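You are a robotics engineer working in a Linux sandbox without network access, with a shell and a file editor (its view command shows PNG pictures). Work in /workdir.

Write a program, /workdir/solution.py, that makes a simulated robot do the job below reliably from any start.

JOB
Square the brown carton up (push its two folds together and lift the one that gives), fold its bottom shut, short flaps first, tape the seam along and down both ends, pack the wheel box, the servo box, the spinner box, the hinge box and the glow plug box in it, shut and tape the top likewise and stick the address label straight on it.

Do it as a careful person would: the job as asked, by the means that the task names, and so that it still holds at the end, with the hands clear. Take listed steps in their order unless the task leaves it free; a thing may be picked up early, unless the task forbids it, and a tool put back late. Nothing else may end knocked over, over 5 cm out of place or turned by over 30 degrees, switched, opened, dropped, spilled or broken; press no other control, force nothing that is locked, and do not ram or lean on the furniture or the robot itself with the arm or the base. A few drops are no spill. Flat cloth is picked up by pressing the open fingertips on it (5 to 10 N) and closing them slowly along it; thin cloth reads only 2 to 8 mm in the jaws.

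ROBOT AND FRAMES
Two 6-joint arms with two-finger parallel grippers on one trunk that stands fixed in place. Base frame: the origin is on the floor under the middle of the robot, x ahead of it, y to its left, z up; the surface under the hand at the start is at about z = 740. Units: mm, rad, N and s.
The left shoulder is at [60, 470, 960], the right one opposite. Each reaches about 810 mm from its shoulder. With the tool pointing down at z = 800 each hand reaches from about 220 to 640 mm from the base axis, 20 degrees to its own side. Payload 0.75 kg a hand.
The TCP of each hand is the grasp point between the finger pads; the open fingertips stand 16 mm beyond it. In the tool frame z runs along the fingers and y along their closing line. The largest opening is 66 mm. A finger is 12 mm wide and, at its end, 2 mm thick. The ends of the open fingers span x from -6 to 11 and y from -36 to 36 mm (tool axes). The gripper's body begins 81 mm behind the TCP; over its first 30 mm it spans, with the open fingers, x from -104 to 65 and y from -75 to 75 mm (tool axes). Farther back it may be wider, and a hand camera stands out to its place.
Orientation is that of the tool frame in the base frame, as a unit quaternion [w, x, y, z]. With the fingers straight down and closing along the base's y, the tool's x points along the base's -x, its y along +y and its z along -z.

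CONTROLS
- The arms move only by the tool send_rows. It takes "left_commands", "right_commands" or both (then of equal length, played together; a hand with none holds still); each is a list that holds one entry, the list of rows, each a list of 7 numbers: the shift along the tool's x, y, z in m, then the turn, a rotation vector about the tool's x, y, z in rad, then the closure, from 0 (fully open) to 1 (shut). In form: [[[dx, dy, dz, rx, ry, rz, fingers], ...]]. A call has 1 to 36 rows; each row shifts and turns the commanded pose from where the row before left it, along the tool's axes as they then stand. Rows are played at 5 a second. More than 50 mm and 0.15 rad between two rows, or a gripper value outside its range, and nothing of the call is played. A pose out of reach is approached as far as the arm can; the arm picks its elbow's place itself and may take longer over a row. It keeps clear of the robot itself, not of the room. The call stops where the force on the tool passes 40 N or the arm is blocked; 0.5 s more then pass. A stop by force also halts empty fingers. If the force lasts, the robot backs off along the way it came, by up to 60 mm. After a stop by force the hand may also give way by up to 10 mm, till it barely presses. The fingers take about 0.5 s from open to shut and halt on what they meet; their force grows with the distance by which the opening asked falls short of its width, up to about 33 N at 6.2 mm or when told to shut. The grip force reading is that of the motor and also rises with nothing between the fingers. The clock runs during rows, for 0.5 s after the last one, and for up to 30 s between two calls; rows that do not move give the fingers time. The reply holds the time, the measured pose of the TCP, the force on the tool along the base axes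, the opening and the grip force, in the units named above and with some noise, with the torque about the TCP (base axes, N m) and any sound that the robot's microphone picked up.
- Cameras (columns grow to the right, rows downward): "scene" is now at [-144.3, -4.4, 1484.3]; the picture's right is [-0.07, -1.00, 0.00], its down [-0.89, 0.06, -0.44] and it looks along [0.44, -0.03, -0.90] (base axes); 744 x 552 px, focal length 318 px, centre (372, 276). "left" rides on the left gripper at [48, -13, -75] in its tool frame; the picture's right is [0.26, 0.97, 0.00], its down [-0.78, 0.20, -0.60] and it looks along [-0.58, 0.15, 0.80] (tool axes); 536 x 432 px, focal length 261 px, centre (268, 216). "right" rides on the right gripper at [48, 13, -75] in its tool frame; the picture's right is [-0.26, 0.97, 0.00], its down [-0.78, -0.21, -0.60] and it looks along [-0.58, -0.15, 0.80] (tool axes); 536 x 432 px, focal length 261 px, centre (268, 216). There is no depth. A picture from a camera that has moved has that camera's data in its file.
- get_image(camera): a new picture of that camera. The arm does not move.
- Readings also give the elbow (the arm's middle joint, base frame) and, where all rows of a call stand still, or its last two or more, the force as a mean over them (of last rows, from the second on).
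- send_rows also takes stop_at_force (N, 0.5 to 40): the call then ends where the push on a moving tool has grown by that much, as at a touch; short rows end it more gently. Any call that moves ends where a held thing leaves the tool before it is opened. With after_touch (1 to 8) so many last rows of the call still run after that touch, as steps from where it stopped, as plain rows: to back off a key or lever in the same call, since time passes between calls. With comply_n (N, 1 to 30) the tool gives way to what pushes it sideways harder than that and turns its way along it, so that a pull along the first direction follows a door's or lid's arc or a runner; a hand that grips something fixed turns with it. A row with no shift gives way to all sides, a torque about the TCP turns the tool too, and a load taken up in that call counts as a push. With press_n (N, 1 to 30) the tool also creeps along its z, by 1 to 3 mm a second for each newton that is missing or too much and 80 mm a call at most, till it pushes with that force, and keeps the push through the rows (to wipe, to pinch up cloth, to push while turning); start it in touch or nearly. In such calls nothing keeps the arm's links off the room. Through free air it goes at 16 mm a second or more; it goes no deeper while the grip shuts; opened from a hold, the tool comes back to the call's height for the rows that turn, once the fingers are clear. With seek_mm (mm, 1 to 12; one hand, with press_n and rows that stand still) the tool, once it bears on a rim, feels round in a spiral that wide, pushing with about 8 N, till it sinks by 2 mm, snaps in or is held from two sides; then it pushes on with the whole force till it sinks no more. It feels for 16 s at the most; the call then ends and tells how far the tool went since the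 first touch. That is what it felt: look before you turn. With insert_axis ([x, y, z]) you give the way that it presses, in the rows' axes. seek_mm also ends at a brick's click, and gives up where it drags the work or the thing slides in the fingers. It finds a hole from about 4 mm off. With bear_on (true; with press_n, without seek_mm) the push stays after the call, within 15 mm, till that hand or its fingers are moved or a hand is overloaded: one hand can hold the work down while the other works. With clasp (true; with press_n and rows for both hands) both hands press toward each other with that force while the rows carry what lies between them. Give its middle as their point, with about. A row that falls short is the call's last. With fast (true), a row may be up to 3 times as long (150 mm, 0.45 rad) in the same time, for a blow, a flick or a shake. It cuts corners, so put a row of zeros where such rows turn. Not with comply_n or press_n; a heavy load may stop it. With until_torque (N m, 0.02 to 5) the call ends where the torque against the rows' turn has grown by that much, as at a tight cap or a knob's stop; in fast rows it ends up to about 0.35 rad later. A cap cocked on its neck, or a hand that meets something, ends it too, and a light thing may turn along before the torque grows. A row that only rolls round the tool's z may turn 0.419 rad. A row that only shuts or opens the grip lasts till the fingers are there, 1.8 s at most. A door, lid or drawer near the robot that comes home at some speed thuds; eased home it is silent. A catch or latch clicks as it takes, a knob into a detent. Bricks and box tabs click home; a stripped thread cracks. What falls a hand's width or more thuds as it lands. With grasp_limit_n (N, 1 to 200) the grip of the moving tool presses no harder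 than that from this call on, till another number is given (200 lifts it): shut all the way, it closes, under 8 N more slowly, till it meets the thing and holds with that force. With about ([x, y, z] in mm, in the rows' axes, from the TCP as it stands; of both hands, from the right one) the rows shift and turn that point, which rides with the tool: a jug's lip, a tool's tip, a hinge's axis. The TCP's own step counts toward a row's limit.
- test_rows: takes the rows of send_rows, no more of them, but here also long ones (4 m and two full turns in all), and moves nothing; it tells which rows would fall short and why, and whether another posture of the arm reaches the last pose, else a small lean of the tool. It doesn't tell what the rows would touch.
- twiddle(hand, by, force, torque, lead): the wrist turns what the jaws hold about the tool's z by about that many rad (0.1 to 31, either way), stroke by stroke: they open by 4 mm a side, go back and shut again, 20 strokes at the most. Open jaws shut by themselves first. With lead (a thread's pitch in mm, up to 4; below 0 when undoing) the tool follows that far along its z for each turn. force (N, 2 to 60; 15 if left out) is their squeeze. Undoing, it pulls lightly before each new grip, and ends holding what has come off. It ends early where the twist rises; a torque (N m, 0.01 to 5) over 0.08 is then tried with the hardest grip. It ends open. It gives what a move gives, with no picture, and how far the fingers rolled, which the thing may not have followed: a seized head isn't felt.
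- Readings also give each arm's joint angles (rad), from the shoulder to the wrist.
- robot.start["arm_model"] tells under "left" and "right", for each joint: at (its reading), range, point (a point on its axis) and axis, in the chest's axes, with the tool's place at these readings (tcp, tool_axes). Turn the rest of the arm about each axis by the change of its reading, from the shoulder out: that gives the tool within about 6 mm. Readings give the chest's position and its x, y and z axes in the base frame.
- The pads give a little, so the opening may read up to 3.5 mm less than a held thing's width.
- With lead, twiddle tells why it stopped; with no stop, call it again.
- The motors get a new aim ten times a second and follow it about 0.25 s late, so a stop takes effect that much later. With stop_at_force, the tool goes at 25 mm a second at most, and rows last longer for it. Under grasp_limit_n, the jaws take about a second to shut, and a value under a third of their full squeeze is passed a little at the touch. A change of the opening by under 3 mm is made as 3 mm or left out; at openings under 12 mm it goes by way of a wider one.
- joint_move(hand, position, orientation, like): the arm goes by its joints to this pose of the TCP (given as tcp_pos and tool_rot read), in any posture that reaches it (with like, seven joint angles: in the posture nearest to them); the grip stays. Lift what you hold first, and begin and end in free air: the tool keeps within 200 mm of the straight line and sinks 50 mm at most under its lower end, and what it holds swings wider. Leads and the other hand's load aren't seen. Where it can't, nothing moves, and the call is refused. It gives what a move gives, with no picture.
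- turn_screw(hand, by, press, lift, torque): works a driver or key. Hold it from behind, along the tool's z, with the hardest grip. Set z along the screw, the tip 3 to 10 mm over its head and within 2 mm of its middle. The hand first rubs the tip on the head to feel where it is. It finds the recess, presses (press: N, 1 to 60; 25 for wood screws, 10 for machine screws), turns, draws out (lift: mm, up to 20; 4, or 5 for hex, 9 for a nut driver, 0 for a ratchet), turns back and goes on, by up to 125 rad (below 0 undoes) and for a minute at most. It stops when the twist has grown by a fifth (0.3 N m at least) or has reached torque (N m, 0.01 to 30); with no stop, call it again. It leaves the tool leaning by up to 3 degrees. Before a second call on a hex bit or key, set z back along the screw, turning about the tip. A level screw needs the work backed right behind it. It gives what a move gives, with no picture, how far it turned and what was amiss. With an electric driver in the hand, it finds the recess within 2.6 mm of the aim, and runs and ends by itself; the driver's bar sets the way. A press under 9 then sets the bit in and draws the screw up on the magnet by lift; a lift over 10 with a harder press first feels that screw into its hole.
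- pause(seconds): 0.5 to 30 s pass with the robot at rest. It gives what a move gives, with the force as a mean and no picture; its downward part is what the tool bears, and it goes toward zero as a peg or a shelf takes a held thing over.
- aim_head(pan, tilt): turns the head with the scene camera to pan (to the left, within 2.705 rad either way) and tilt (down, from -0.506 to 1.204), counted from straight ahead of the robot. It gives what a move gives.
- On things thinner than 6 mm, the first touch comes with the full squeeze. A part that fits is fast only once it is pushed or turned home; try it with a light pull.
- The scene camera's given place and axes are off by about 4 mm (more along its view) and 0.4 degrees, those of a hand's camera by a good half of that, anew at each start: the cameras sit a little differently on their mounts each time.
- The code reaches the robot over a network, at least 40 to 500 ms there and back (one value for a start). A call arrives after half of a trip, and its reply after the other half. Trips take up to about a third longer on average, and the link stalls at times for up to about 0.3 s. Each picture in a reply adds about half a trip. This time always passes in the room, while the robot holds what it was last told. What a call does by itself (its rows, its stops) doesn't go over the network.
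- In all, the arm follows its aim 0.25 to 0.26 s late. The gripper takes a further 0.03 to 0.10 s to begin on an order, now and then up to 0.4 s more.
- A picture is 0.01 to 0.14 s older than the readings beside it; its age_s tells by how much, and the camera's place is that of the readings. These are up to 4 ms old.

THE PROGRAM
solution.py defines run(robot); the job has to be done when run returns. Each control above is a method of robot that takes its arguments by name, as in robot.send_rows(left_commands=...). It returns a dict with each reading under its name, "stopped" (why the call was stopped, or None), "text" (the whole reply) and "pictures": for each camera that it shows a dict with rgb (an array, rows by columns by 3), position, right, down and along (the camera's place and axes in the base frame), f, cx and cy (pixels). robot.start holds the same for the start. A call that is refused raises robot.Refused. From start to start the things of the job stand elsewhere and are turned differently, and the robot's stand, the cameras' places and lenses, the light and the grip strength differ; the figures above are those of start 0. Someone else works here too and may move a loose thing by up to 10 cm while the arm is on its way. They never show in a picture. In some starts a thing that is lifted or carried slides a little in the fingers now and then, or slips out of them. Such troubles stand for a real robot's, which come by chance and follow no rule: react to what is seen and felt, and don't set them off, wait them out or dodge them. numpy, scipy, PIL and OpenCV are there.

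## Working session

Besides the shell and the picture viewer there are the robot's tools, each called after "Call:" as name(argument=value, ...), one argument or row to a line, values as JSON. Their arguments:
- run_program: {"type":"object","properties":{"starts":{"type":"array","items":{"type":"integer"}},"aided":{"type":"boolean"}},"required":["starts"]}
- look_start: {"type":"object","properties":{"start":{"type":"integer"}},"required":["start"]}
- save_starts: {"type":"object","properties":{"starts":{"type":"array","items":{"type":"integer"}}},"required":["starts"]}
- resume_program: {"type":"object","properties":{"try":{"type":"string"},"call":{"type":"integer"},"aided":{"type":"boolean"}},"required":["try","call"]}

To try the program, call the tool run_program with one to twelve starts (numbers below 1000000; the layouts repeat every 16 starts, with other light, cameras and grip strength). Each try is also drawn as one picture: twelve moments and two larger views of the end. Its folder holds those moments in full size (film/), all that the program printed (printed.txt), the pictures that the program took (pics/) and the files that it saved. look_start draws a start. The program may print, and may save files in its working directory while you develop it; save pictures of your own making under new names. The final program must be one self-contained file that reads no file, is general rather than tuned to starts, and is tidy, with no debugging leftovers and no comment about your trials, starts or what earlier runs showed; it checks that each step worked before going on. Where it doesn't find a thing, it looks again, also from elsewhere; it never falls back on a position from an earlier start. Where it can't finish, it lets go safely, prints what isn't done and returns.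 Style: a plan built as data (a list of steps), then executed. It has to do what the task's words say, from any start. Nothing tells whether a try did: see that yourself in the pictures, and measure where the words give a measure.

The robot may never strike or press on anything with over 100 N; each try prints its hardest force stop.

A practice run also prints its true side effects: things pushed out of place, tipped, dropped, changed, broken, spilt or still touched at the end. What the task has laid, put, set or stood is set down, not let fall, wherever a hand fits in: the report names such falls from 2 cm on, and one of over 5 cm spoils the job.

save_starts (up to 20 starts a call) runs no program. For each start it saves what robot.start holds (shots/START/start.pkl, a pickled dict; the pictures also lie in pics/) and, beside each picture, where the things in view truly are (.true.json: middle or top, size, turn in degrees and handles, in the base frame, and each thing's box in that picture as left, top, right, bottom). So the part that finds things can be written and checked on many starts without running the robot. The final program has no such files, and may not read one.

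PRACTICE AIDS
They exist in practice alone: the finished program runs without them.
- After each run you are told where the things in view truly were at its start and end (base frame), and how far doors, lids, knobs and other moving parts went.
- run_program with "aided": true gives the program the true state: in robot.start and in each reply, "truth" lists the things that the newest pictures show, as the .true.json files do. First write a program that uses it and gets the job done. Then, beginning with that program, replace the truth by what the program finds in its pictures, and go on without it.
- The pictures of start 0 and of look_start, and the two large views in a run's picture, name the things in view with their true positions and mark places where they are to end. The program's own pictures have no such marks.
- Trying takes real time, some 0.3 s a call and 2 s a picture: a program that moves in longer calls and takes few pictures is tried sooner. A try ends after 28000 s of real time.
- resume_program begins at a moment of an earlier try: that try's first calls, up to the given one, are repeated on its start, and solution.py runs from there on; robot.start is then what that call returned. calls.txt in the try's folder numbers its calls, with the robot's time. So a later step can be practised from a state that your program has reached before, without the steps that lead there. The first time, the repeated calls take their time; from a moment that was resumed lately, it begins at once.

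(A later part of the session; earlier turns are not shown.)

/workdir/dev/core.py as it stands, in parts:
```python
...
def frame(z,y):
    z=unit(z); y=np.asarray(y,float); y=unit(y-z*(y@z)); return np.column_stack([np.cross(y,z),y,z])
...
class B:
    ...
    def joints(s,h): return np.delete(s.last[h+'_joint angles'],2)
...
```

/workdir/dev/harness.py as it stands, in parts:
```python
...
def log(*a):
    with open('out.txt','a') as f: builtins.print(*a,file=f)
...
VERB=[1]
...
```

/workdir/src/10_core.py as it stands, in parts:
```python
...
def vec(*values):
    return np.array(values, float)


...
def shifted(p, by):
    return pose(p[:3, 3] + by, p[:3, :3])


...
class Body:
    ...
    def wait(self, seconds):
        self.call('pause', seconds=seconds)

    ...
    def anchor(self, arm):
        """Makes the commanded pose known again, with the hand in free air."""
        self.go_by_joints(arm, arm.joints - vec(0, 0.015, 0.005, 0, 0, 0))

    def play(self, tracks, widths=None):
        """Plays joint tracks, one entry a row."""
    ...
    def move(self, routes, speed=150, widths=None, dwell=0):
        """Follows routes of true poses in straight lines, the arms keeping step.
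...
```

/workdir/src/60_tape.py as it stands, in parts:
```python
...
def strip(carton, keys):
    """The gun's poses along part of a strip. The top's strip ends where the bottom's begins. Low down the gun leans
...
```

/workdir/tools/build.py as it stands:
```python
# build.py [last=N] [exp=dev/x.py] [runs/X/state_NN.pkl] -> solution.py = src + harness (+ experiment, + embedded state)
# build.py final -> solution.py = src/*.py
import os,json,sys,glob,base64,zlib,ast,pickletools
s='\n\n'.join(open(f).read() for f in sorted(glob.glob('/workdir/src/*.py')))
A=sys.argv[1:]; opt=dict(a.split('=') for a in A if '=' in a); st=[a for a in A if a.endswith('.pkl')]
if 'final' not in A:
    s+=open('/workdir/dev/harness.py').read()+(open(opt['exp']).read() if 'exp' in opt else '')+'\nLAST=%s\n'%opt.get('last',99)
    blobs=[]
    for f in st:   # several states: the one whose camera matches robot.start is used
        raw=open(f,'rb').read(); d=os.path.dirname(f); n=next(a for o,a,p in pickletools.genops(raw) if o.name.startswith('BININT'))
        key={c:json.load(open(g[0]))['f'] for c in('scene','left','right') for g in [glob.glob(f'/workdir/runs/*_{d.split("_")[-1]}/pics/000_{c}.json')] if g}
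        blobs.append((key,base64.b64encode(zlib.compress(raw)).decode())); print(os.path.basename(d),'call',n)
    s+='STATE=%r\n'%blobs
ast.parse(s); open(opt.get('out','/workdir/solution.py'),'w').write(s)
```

```bash
cd /workdir && for d in runs/085*; do grep -v "^    m\|way" $d/out.txt | cut -c1-260 | sed -n 14,66p; done
```

```text
  (142, 70, 68) read [144.   5.  54.] lean 66.5 T [-14.  11. -51.] w 21.7 g 31.5 None true [150.   9.  51.] lean 66 cart [  5. -78.   0.]
sag [ 3.5  3.8 15.9]
DAB -12 36
  (136, 36, 68) read [136. -12.  38.] lean 65.9 T [ 11.  -7. -18.] w 21.7 g 30.8 None 
      out q [1731.0, 969.0, 888.0, -1309.0, 1433.0, 564.0] aim [1734.0, 970.0, 874.0, -1346.0, 1449.0, 569.0] at [163. 131. 940.] F [  1.1 -15.1  -2.3] gap {'own stand': 52, 'carton': -5, 'other arm': 45}
     TEXT 283 ['heard: rip']
  (116, 36, 68) read [122. -10.  31.] lean 64.9 T [ -0. -20. -57.] w 21.7 g 31.0 rip 
      in q [1717.0, 908.0, 1019.0, -1319.0, 1400.0, 646.0] aim [1712.0, 899.0, 1014.0, -1362.0, 1414.0, 633.0] at [173. 119. 936.] F [-4.5 17.3 -6.7] gap {'own stand': 48, 'carton': -19, 'other arm': 37}
  (136, 36, 68) read [138. -12.  36.] lean 65.3 T [ -7.  28. -36.] w 21.7 g 30.3 None 
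      out q [1731.0, 963.0, 897.0, -1307.0, 1428.0, 576.0] aim [1734.0, 970.0, 874.0, -1346.0, 1449.0, 569.0] at [162. 131. 940.] F [  2.9 -15.   -2.9] gap {'own stand': 51, 'carton': -4, 'other arm': 45}
DAB -24 36
  (136, 36, 68) read [137. -24.  36.] lean 65.5 T [ 15. -11. -23.] w 21.7 g 30.6 None 
      out q [1714.0, 1007.0, 817.0, -1306.0, 1426.0, 532.0] aim [1717.0, 1009.0, 797.0, -1345.0, 1442.0, 528.0] at [171. 140. 939.] F [  1.3 -15.9  -2.4] gap {'own stand': 50, 'carton': -5, 'other arm': 36}
     TEXT 286 ['heard: rip, snap, rip']
  (116, 36, 68) read [119. -18.   3.] lean 67.1 T [  1. -23. -83.] w 22.0 g 31.0 rip, snap, rip 
      in q [1703.0, 997.0, 965.0, -1325.0, 1381.0, 627.0] aim [1695.0, 932.0, 949.0, -1362.0, 1405.0, 598.0] at [179. 126. 901.] F [ -8.1  35.2 -16. ] gap {'bench': 49, 'own stand': 13, 'carton': -23, 'other arm': 25}
  (136, 36, 68) read [137. -25.  37.] lean 65.6 T [  0.  24. -41.] w 21.9 g 31.0 None 
      out q [1714.0, 1007.0, 817.0, -1311.0, 1426.0, 534.0] aim [1717.0, 1009.0, 797.0, -1345.0, 1442.0, 528.0] at [171. 140. 940.] F [  2.3 -15.7  -2.4] gap {'own stand': 51, 'carton': -5, 'other arm': 35}
DAB -36 36
  (136, 36, 68) read [137. -36.  36.] lean 65.5 T [ 13. -11. -25.] w 21.9 g 30.8 None 
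      out q [1698.0, 1047.0, 731.0, -1302.0, 1421.0, 487.0] aim [1701.0, 1055.0, 707.0, -1343.0, 1436.0, 481.0] at [179. 149. 940.] F [  1.9 -16.8  -3. ] gap {'own stand': 52, 'carton': -5, 'other arm': 26}
     TEXT 289 ['stopped in row 3 (right hand): the force on the tool passed its limit at 40 N (the readings are from after the stop); the commanded pose is now the measured one']
  TROUBLE a move was cut short: stopped in row 3 (right hand): the force on the tool passed its limit at 40 N (the readings are from after the stop); the commanded pose is now the measured one
      stop q [1686.0, 1045.0, 883.0, -1309.0, 1372.0, 585.0] aim [1686.0, 1045.0, 883.0, -1309.0, 1372.0, 585.0] at [187. 135. 893.] F [  1.6 -10.7  -2.4] gap {'bench': 41, 'own stand': 8, 'carton': -22, 'other arm': 17}
t: 652.3
left_tcp_pos: [391.9, -16.7, 859.8]
left_tool_rot: [-0.214, -0.261, 0.86, -0.383]
left_ft_force: [-2.4, 1.7, 2.1]
left_ft_torque: [0.03, -0.17, 0.1]
left_width: 0.0
left_grasp_force: 23.3
left_joint angles: [0.738, 0.721, 0.0, 1.426, 1.155, 0.843, 0.572]
left_elbow: [239.8, 307.1, 1146.1]
right_tcp_pos: [180.0, 137.4, 891.8]
right_tool_rot: [0.504, -0.557, 0.586, -0.304]
right_ft_force: [1.6, -10.7, -2.4]
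right_ft_torque: [0.26, 0.26, 0.18]
right_width: 21.9
right_grasp_force: 30.9
right_joint angles: [1.686, 1.045, 0.0, 0.883, -1.309, 1.372, 0.585]
right_elbow: [27.0, -182.0, 1059.0]
right joints allow a turn about the tool's z of: [2.443, -1.571]
chest position: [0.1, -0.0, 959.8]
chest axes: [[1.0, 0.0, 0.0], [0.0, 1.0, 0.0], [0.0, 0.0, 1.0]]
head pan, tilt: [-0.098, 0.901]
stops so far: 1, the hardest at 40 N
stopped in row 3 (right hand): the force on the tool passed its limit at 40 N (the readings are from after the stop); the commanded pose is now the measured one
    look v074s 290 bbf=90 btf=90 bw=92 ftf=90 ltf=90 lw=87 rbf=89 rtf=91 ton[426.0, -27.0, 792.0] -44.0 90
    look v075r 291 
```

```bash
cd /workdir && cat > dev/x17.py <<'EOF'
def experiment(cell,number):
    VERB[0]=0; left,right=cell.arms; Yc=cell.carton.frame[:3,1]
    def roll(keys, speed=35, off=np.zeros(3)):
        cell.move({right: [shifted(gun, off) @ right.grasp for gun in strip(cell.carton, keys)]}, speed)
    def show(t): log('     ',t,'q',(1000*right.joints).round().tolist(),'lag',(1000*(right.joints-right.aim)).round().tolist(),'e',(right.at-right.goal)[:3,3].round(),'F',right.force)
    roll([(-160,135,0),(100,135,20),(136,120,66)],120)
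    for y in (20,-12,-36):
        log('Y',y); roll([(136,130,66)],50,y*Yc); roll([(136,110,66)],50,y*Yc); show('start'); q=right.aim.copy()
        for k in range(1,7): cell.play({right:[q-vec(0,.015*k,0,0,0,0)]}); show('shoulder up %d'%(15*k))
        cell.play({right:[q,q]}); show('back')
        roll([(116,110,66)],35,y*Yc); show('in 20')
        roll([(136,110,66)],35,y*Yc); show('out 20')
        roll([(116,110,66)],15,y*Yc); show('in 20 slow')
        roll([(96,110,66)],35,y*Yc); show('in 40')
EOF
python3 tools/build.py exp=dev/x17.py runs/074_start43/state_22.pkl
```

```text
074_start43 call 257
```

Call:
resume_program(
  try="074_start43",
  call=257,
  aided=true,
)

```text
start 43: the program ran to its end; ended at 646 s after 37 calls; force stops 1, the hardest at 40 N; side effects: sc gun is still touched; picture: runs/086_start43/film.png
truly, at the start (base frame, mm): brown carton middle [420.0, -10.0, 742.0], turned -90.0 degrees; wheel box middle [415.0, 152.0, 753.0], turned 17.0 degrees; brown carton inside top [375.0, -10.0, 818.0], turned -90.0 degrees; servo box middle [301.0, 141.0, 755.0], turned 99.0 degrees; spinner box middle [399.0, 339.0, 760.0], turned -35.0 degrees; hinge box middle [558.0, 328.0, 750.0], turned 60.0 degrees; glow plug box middle [283.0, 345.0, 751.0], turned -114.0 degrees; address label middle [555.0, -375.0, 815.0], turned -90.0 degrees; brown carton back bottom flap middle [331.0, -160.0, 751.0], turned to 0.0 degrees (shut 90.0, open 0.0); brown carton back wall middle [420.0, -160.0, 751.0], turned to 178.0 degrees (shut 90.0, open 0.0); brown carton front bottom flap middle [331.0, -10.0, 742.0], turned to 0.0 degrees (shut 90.0, open 0.0); brown carton left bottom flap middle [335.0, 25.0, 748.0],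 turned to 0.0 degrees (shut 90.0, open 0.0); brown carton left wall middle [420.0, 25.0, 748.0], turned to 2.0 degrees (shut 90.0, open 0.0); brown carton back top flap middle [509.0, -160.0, 751.0], turned to 0.0 degrees (shut 90.0, open 0.0); brown carton left top flap middle [505.0, 25.0, 748.0], turned to 0.0 degrees (shut 90.0, open 0.0); brown carton front top flap middle [509.0, -10.0, 742.0], turned to 0.0 degrees (shut 90.0, open 0.0)
truly, at the end (base frame, mm): brown carton middle [435.0, -39.0, 792.0], turned -41.0 degrees; servo box middle [357.0, -121.0, 758.0], turned 51.0 degrees; spinner box middle [402.0, -67.0, 764.0], turned 47.0 degrees; hinge box middle [408.0, -166.0, 757.0], turned 48.0 degrees; glow plug box middle [456.0, -114.0, 758.0], turned 47.0 degrees; address label middle [555.0, -375.0, 815.0], turned -90.0 degrees; blue tape gun middle [230.0, 90.0, 934.0], turned -44.0 degrees; brown carton front top flap middle [418.0, -59.0, 871.0], turned to 42.6 degrees (shut 90.0, open 0.0); brown carton left top flap middle [332.0, -50.0, 839.0], turned to 90.6 degrees (shut 90.0, open 0.0); brown carton back top flap middle [353.0, -142.0, 874.0], turned to 37.1 degrees (shut 90.0, open 0.0); brown carton right top flap middle [441.0, -148.0, 838.0], turned to 91.3 degrees (shut 90.0, open 0.0); brown carton left wall middle [302.0, -26.0, 792.0], turned to 87.8 degrees (shut 90.0, open 0.0); carton leaflet middle [627.0, -65.0, 885.0], turned -90.0 degrees; brown carton back wall middle [338.0, -159.0, 792.0], turned to 92.2 degrees (shut 90.0, open 0.0); brown carton right bottom flap middle [441.0, -148.0, 745.0], turned to 89.7 degrees (shut 90.0, open 0.0); brown carton back bottom flap middle [363.0, -130.0, 742.0], turned to 90.0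 degrees (shut 90.0, open 0.0)
truly, parts that move: brown carton back bottom flap turns from 90 (shut) to 0 (open) degrees: 0 at the start, 0 to 90 on the way, 90 at the end; brown carton back wall turns from 90 (shut) to 0 (open) degrees: 178 at the start, 92.2 to 178 on the way, 92.2 at the end; brown carton front bottom flap turns from 90 (shut) to 0 (open) degrees: 0 at the start, 0 to 0 on the way, 0 at the end; brown carton left bottom flap turns from 90 (shut) to 0 (open) degrees: 0 at the start, 0 to 0 on the way, 0 at the end; brown carton left wall turns from 90 (shut) to 0 (open) degrees: 2 at the start, 2 to 87.8 on the way, 87.8 at the end; brown carton back top flap turns from 90 (shut) to 0 (open) degrees: 0 at the start, 0 to 41.5 on the way, 37.1 at the end; brown carton left top flap turns from 90 (shut) to 0 (open) degrees: 0 at the start, 0 to 90.6 on the way, 90.6 at the end; brown carton front top flap turns from 90 (shut) to 0 (open) degrees: 0 at the start, 0 to 47.8 on the way, 42.6 at the end
```

```bash
cd /workdir && for d in runs/086*; do grep -v "^    m\|way" $d/out.txt | cut -c1-200 | sed -n 1,40p; done
```

```text
Y 20
      start q [1780.0, 799.0, 1028.0, -1286.0, 1504.0, 541.0] lag [-5.0, 11.0, 15.0, 38.0, 1.0, -6.0] e [  1.  -4. -18.] F [-1.   2.4 -0.9]
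      shoulder up 15 q [1780.0, 782.0, 1049.0, -1288.0, 1494.0, 555.0] lag [-5.0, 9.0, 36.0, 36.0, -9.0, 8.0] e [  1.  -4. -23.] F [-2.4 11.2 -5.8]
      shoulder up 30 q [1780.0, 771.0, 1049.0, -1290.0, 1494.0, 555.0] lag [-5.0, 13.0, 36.0, 34.0, -9.0, 8.0] e [  1.  -4. -25.] F [-1.1  7.3 -6.5]
      shoulder up 45 q [1780.0, 757.0, 1049.0, -1290.0, 1494.0, 555.0] lag [-5.0, 14.0, 36.0, 34.0, -9.0, 8.0] e [  1.  -3. -25.] F [-1.7  7.4 -7.2]
      shoulder up 60 q [1780.0, 742.0, 1049.0, -1290.0, 1494.0, 553.0] lag [-5.0, 14.0, 36.0, 34.0, -9.0, 6.0] e [  1.  -3. -25.] F [-2.   8.8 -6.2]
      shoulder up 75 q [1780.0, 726.0, 1049.0, -1290.0, 1494.0, 552.0] lag [-5.0, 13.0, 36.0, 34.0, -9.0, 5.0] e [  1.  -2. -25.] F [-2.4  7.4 -6.7]
      shoulder up 90 q [1780.0, 710.0, 1049.0, -1290.0, 1494.0, 552.0] lag [-5.0, 12.0, 36.0, 34.0, -9.0, 5.0] e [  1.  -2. -25.] F [-2.   7.9 -6.1]
      back q [1782.0, 794.0, 1054.0, -1292.0, 1492.0, 557.0] lag [-3.0, 6.0, 41.0, 32.0, -11.0, 10.0] e [  1.  -5. -22.] F [ 0.6 -5.9 -2.4]
      in 20 q [1761.0, 738.0, 1159.0, -1299.0, 1466.0, 602.0] lag [-3.0, 17.0, 22.0, 35.0, -4.0, 4.0] e [  0.  -4. -22.] F [-3.9 14.6 -6.1]
      out 20 q [1780.0, 794.0, 1047.0, -1295.0, 1494.0, 555.0] lag [-5.0, 6.0, 34.0, 29.0, -9.0, 8.0] e [  2.  -4. -20.] F [  3.  -11.9  -4.3]
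      in 20 slow q [1761.0, 735.0, 1162.0, -1300.0, 1461.0, 604.0] lag [-3.0, 14.0, 25.0, 34.0, -9.0, 6.0] e [  1.  -4. -22.] F [-3.7 13.5 -6.7]
      in 40 q [1735.0, 681.0, 1262.0, -1311.0, 1433.0, 644.0] lag [-6.0, 19.0, 17.0, 35.0, -5.0, 3.0] e [  2.  -4. -21.] F [-3.4 13.2 -7.6]
Y -12
      start q [1733.0, 880.0, 878.0, -1290.0, 1470.0, 461.0] lag [-6.0, 2.0, 34.0, 37.0, -8.0, 2.0] e [  2.  -4. -19.] F [-0.7  2.8 -0.5]
      shoulder up 15 q [1733.0, 880.0, 878.0, -1290.0, 1470.0, 466.0] lag [-6.0, 17.0, 34.0, 37.0, -8.0, 7.0] e [  2.  -3. -28.] F [-1.2  9.2 -7.2]
      shoulder up 30 q [1733.0, 857.0, 888.0, -1293.0, 1470.0, 468.0] lag [-6.0, 9.0, 44.0, 34.0, -8.0, 9.0] e [  3.  -4. -26.] F [-2.9 14.8 -5.4]
      shoulder up 45 q [1733.0, 848.0, 881.0, -1295.0, 1471.0, 466.0] lag [-6.0, 15.0, 37.0, 32.0, -7.0, 7.0] e [  2.  -3. -28.] F [-2.8 12.2 -6.6]
      shoulder up 60 q [1733.0, 840.0, 883.0, -1295.0, 1470.0, 466.0] lag [-6.0, 22.0, 39.0, 32.0, -8.0, 7.0] e [  2.  -2. -31.] F [ 0.8 -0.2 -9.1]
      shoulder up 75 q [1733.0, 826.0, 874.0, -1295.0, 1473.0, 459.0] lag [-6.0, 23.0, 30.0, 32.0, -5.0, 0.0] e [  2.  -1. -29.] F [ 0.4 -0.1 -8.4]
      shoulder up 90 q [1731.0, 812.0, 874.0, -1295.0, 1473.0, 459.0] lag [-8.0, 24.0, 30.0, 32.0, -5.0, 0.0] e [  3.  -1. -29.] F [-0.5  4.2 -7.2]
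      back q [1731.0, 887.0, 883.0, -1293.0, 1468.0, 466.0] lag [-8.0, 9.0, 39.0, 34.0, -10.0, 7.0] e [  3.  -4. -24.] F [  2.1 -15.   -4.1]
      in 20 q [1710.0, 819.0, 1016.0, -1304.0, 1435.0, 524.0] lag [-7.0, 18.0, 28.0, 33.0, -6.0, 4.0] e [  2.  -4. -25.] F [-2.2 15.8 -6.4]
      out 20 q [1735.0, 876.0, 888.0, -1290.0, 1468.0, 471.0] lag [-4.0, -2.0, 44.0, 37.0, -10.0, 12.0] e [  1.  -4. -20.] F [  2.8 -15.6  -4.5]
      in 20 slow q [1712.0, 820.0, 1012.0, -1304.0, 1438.0, 524.0] lag [-5.0, 19.0, 24.0, 33.0, -3.0, 4.0] e [  2.  -4. -25.] F [-3.5 15.3 -5.4]
      in 40 q [1691.0, 752.0, 1133.0, -1318.0, 1400.0, 578.0] lag [-2.0, 15.0, 25.0, 33.0, -7.0, 8.0] e [  0.  -4. -23.] F [-2.9 15.  -6.8]
Y -36
      start q [1702.0, 963.0, 721.0, -1285.0, 1459.0, 384.0] lag [-4.0, -5.0, 50.0, 37.0, -7.0, 14.0] e [  1.  -4. -21.] F [-1.4  3.2 -1.9]
      shoulder up 15 q [1702.0, 962.0, 723.0, -1288.0, 1459.0, 382.0] lag [-4.0, 9.0, 52.0, 34.0, -7.0, 12.0] e [  1.  -3. -28.] F [-2.4 14.5 -4.7]
      shoulder up 30 q [1702.0, 953.0, 723.0, -1288.0, 1459.0, 384.0] lag [-4.0, 15.0, 52.0, 34.0, -7.0, 14.0] e [  1.  -3. -32.] F [-0.7  3.9 -7.5]
      shoulder up 45 q [1702.0, 941.0, 719.0, -1288.0, 1459.0, 375.0] lag [-4.0, 18.0, 48.0, 34.0, -7.0, 5.0] e [  0.  -2. -32.] F [ 0.1 -0.7 -7.8]
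      shoulder up 60 q [1702.0, 913.0, 719.0, -1288.0, 1457.0, 379.0] lag [-4.0, 5.0, 48.0, 34.0, -9.0, 9.0] e [  0.  -2. -25.] F [-0.4  3.4 -7.5]
      shoulder up 75 q [1702.0, 911.0, 717.0, -1288.0, 1459.0, 379.0] lag [-4.0, 18.0, 46.0, 34.0, -7.0, 9.0] e [  0.  -1. -33.] F [ 0.5  0.3 -8.5]
      shoulder up 90 q [1703.0, 888.0, 717.0, -1288.0, 1459.0, 379.0] lag [-3.0, 10.0, 46.0, 34.0, -7.0, 9.0] e [  0.  -1. -27.] F [-0.7  6.6 -6.4]
      back q [1703.0, 972.0, 721.0, -1288.0, 1456.0, 379.0] lag [-3.0, 4.0, 50.0, 34.0, -10.0, 9.0] e [  0.  -3. -25.] F [  2.7 -17.6  -3.9]
     TEXT 294 ['stopped in row 3 (right hand): the force on the tool passed its limit at 40 N (the readings are from after the stop); the commanded pose is now the measured one']
  TROUBLE a move was cut short: stopped in row 3 (right hand): the force on the tool passed its limit at 40 N (the readings are from after the stop); the commanded pose is now the measured one
Traceback (most recent call last):
  File "solution.py", line 2381, in run
    try: experiment(*begin(Spy(robot)))
```

```bash
cd /workdir && cat > dev/x17.py <<'EOF'
def experiment(cell,number):
    VERB[0]=0; left,right=cell.arms; Yc=cell.carton.frame[:3,1]
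    def roll(keys, speed=35, off=np.zeros(3)):
        cell.move({right: [shifted(gun, off) @ right.grasp for gun in strip(cell.carton, keys)]}, speed)
    def show(t): log('     ',t,'q',(1000*right.joints).round().tolist(),'lag',(1000*(right.joints-right.aim)).round().tolist(),'e',(right.at-right.goal)[:3,3].round(),'F',right.force)
    roll([(-160,135,0),(100,135,20),(136,150,66)],120)
    for y,h in ((-36,150),(-12,150),(20,150)):
        log('Y',y,h)
        for d,speed in ((4,35),(7,35),(20,10),(20,20),(14,35),(20,35),(20,55),(30,80)):
            try:
                roll([(130,h,66)],10,y*Yc); roll([(136,h,66)],20,y*Yc)
                roll([(136-d,h,66)],speed,y*Yc); show(f'in {d} at {speed}')
                if right.joints[1]-right.aim[1]>0.04: cell.wait(1); show('later')
            except Trouble: show(f'STOP in {d} at {speed}'); cell.anchor(right); break
EOF
python3 tools/build.py exp=dev/x17.py runs/074_start43/state_22.pkl
```

```text
074_start43 call 257
```

Call:
resume_program(
  try="074_start43",
  call=257,
  aided=true,
)

```text
start 43: the program ran to its end; ended at 708 s after 66 calls; force stops 1, the hardest at 40 N; side effects: sc gun is still touched; picture: runs/087_start43/film.png
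truly, at the start (base frame, mm): brown carton middle [420.0, -10.0, 742.0], turned -90.0 degrees; wheel box middle [415.0, 152.0, 753.0], turned 17.0 degrees; brown carton inside top [375.0, -10.0, 818.0], turned -90.0 degrees; servo box middle [301.0, 141.0, 755.0], turned 99.0 degrees; spinner box middle [399.0, 339.0, 760.0], turned -35.0 degrees; hinge box middle [558.0, 328.0, 750.0], turned 60.0 degrees; glow plug box middle [283.0, 345.0, 751.0], turned -114.0 degrees; address label middle [555.0, -375.0, 815.0], turned -90.0 degrees; brown carton back bottom flap middle [331.0, -160.0, 751.0], turned to 0.0 degrees (shut 90.0, open 0.0); brown carton back wall middle [420.0, -160.0, 751.0], turned to 178.0 degrees (shut 90.0, open 0.0); brown carton front bottom flap middle [331.0, -10.0, 742.0], turned to 0.0 degrees (shut 90.0, open 0.0); brown carton left bottom flap middle [335.0, 25.0, 748.0], turned to 0.0 degrees (shut 90.0, open 0.0); brown carton left wall middle [420.0, 25.0, 748.0], turned to 2.0 degrees (shut 90.0, open 0.0); brown carton back top flap middle [509.0, -160.0, 751.0], turned to 0.0 degrees (shut 90.0, open 0.0); brown carton left top flap middle [505.0, 25.0, 748.0], turned to 0.0 degrees (shut 90.0, open 0.0); brown carton front top flap middle [509.0, -10.0, 742.0], turned to 0.0 degrees (shut 90.0, open 0.0)
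truly, at the end (base frame, mm): brown carton middle [428.0, -29.0, 792.0], turned -45.0 degrees; servo box middle [346.0, -105.0, 758.0], turned 47.0 degrees; spinner box middle [393.0, -54.0, 764.0], turned 44.0 degrees; hinge box middle [393.0, -152.0, 757.0], turned 45.0 degrees; glow plug box middle [444.0, -103.0, 758.0], turned 44.0 degrees; address label middle [555.0, -375.0, 815.0], turned -90.0 degrees; blue tape gun middle [196.0, 48.0, 1028.0], turned -44.0 degrees; brown carton front top flap middle [409.0, -48.0, 870.0], turned to 46.1 degrees (shut 90.0, open 0.0); brown carton back top flap middle [342.0, -124.0, 872.0], turned to 41.5 degrees (shut 90.0, open 0.0); brown carton left top flap middle [325.0, -33.0, 839.0], turned to 90.6 degrees (shut 90.0, open 0.0); brown carton right top flap middle [428.0, -138.0, 838.0], turned to 91.4 degrees (shut 90.0, open 0.0); brown carton left wall middle [297.0, -7.0, 792.0], turned to 87.8 degrees (shut 90.0, open 0.0); carton leaflet middle [627.0, -65.0, 885.0], turned -90.0 degrees; brown carton back wall middle [324.0, -142.0, 792.0], turned to 92.2 degrees (shut 90.0, open 0.0); brown carton right bottom flap middle [428.0, -138.0, 745.0], turned to 89.7 degrees (shut 90.0, open 0.0); brown carton back bottom flap middle [351.0, -115.0, 742.0], turned to 90.0 degrees (shut 90.0, open 0.0)
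truly, parts that move: brown carton back bottom flap turns from 90 (shut) to 0 (open) degrees: 0 at the start, 0 to 90 on the way, 90 at the end; brown carton back wall turns from 90 (shut) to 0 (open) degrees: 178 at the start, 92.2 to 178 on the way, 92.2 at the end; brown carton front bottom flap turns from 90 (shut) to 0 (open) degrees: 0 at the start, 0 to 0 on the way, 0 at the end; brown carton left bottom flap turns from 90 (shut) to 0 (open) degrees: 0 at the start, 0 to 0 on the way, 0 at the end; brown carton left wall turns from 90 (shut) to 0 (open) degrees: 2 at the start, 2 to 87.8 on the way, 87.8 at the end; brown carton back top flap turns from 90 (shut) to 0 (open) degrees: 0 at the start, 0 to 41.5 on the way, 41.5 at the end; brown carton left top flap turns from 90 (shut) to 0 (open) degrees: 0 at the start, 0 to 90.6 on the way, 90.6 at the end; brown carton front top flap turns from 90 (shut) to 0 (open) degrees: 0 at the start, 0 to 47.8 on the way, 46.1 at the end
```

```bash
cd /workdir && for d in runs/087*; do grep -v "^    m\|way" $d/out.txt | cut -c1-200 | sed -n 1,40p; done
```

```text
Y -36 150
      in 4 at 35 q [1696.0, 967.0, 606.0, -1272.0, 1492.0, 262.0] lag [-5.0, 28.0, 13.0, 40.0, 4.0, -3.0] e [  1.   0. -28.] F [-3.8 20.7 -3.7]
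      in 7 at 35 q [1693.0, 967.0, 656.0, -1278.0, 1478.0, 283.0] lag [-5.0, 47.0, 27.0, 35.0, -2.0, 2.0] e [  1.   1. -44.] F [-4.3 29.6 -6.4]
      later q [1691.0, 967.0, 658.0, -1278.0, 1478.0, 284.0] lag [-7.0, 47.0, 29.0, 35.0, -2.0, 3.0] e [  2.   1. -43.] F [-2.8 20.  -7.2]
      in 20 at 10 q [1677.0, 878.0, 771.0, -1276.0, 1452.0, 332.0] lag [-6.0, 25.0, 14.0, 43.0, 1.0, -4.0] e [  1.  -1. -27.] F [-2.4 18.7 -5.2]
     TEXT 271 ['stopped in row 5 (right hand): the force on the tool passed its limit at 40 N (the readings are from after the stop); the commanded pose is now the measured one']
  TROUBLE a move was cut short: stopped in row 5 (right hand): the force on the tool passed its limit at 40 N (the readings are from after the stop); the commanded pose is now the measured one
      STOP in 20 at 20 q [1682.0, 977.0, 719.0, -1267.0, 1461.0, 321.0] lag [0.0, 0.0, 0.0, 0.0, 0.0, 0.0] e [-1.  0.  0.] F [  1.7 -13.4  -4.7]
Y -12 150
      in 4 at 35 q [1735.0, 860.0, 787.0, -1293.0, 1496.0, 379.0] lag [1.0, 24.0, -0.0, 26.0, -1.0, 17.0] e [ -2.   2. -18.] F [-4.4 18.5 -4.1]
      in 7 at 35 q [1731.0, 843.0, 815.0, -1297.0, 1489.0, 393.0] lag [0.0, 20.0, 2.0, 23.0, -2.0, 20.0] e [ -1.   2. -17.] F [-3.1 16.5 -3.7]
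      in 20 at 10 q [1716.0, 794.0, 904.0, -1299.0, 1468.0, 429.0] lag [-0.0, 24.0, -8.0, 26.0, 2.0, 15.0] e [ -1.   1. -16.] F [-3.4 17.3 -3.8]
      in 20 at 20 q [1714.0, 785.0, 916.0, -1300.0, 1461.0, 428.0] lag [-2.0, 15.0, 4.0, 25.0, -5.0, 14.0] e [ -0.   1. -16.] F [-3.4 16.5 -4.2]
      in 14 at 35 q [1723.0, 812.0, 873.0, -1299.0, 1473.0, 415.0] lag [-0.0, 19.0, 5.0, 24.0, -4.0, 19.0] e [ -1.   1. -16.] F [-2.5 16.4 -3.6]
      in 20 at 35 q [1716.0, 785.0, 920.0, -1302.0, 1459.0, 433.0] lag [-0.0, 15.0, 8.0, 23.0, -7.0, 19.0] e [ -0.   1. -16.] F [-2.6 17.  -3.7]
      in 20 at 55 q [1714.0, 798.0, 909.0, -1300.0, 1463.0, 426.0] lag [-2.0, 28.0, -3.0, 25.0, -3.0, 12.0] e [ -0.   2. -20.] F [-3.6 17.1 -4.1]
     TEXT 297 ['stopped in row 2 (right hand): the arm was blocked; the commanded pose is now the measured one']
  TROUBLE a move was cut short: stopped in row 2 (right hand): the arm was blocked; the commanded pose is now the measured one
      STOP in 30 at 80 q [1705.0, 831.0, 981.0, -1293.0, 1447.0, 463.0] lag [0.0, 0.0, 0.0, 0.0, 0.0, 0.0] e [-0.  0.  0.] F [ 0.5 -4.4 -3.7]
Y 20 150
      in 4 at 35 q [1780.0, 766.0, 958.0, -1299.0, 1524.0, 468.0] lag [-1.0, 27.0, -9.0, 21.0, 2.0, 14.0] e [ -1.   2. -16.] F [-3.9 15.5 -5. ]
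      in 7 at 35 q [1775.0, 757.0, 976.0, -1300.0, 1520.0, 471.0] lag [-3.0, 29.0, -12.0, 21.0, 3.0, 9.0] e [ -0.   2. -16.] F [-4.7 15.7 -5.3]
      in 20 at 10 q [1763.0, 705.0, 1063.0, -1300.0, 1492.0, 508.0] lag [-0.0, 23.0, -8.0, 25.0, -2.0, 13.0] e [ -1.   2. -15.] F [-3.9 14.5 -4.4]
      in 20 at 20 q [1763.0, 705.0, 1065.0, -1302.0, 1492.0, 506.0] lag [-0.0, 23.0, -6.0, 23.0, -2.0, 11.0] e [ -1.   2. -15.] F [-2.8 15.2 -4.5]
      in 14 at 35 q [1768.0, 731.0, 1021.0, -1302.0, 1504.0, 487.0] lag [-2.0, 28.0, -12.0, 21.0, -1.0, 7.0] e [ -0.   3. -16.] F [-4.1 14.9 -5. ]
      in 20 at 35 q [1763.0, 705.0, 1061.0, -1297.0, 1492.0, 499.0] lag [-0.0, 23.0, -10.0, 28.0, -2.0, 4.0] e [ -1.   2. -15.] F [-4.  15.3 -4.3]
      in 20 at 55 q [1761.0, 707.0, 1065.0, -1302.0, 1492.0, 504.0] lag [-2.0, 25.0, -6.0, 23.0, -2.0, 9.0] e [ -0.   2. -15.] F [-2.6 15.8 -4.3]
      in 30 at 80 q [1751.0, 670.0, 1127.0, -1309.0, 1473.0, 529.0] lag [-1.0, 21.0, -2.0, 20.0, -4.0, 12.0] e [ -1.   2. -14.] F [-3.4 13.4 -5.5]
```

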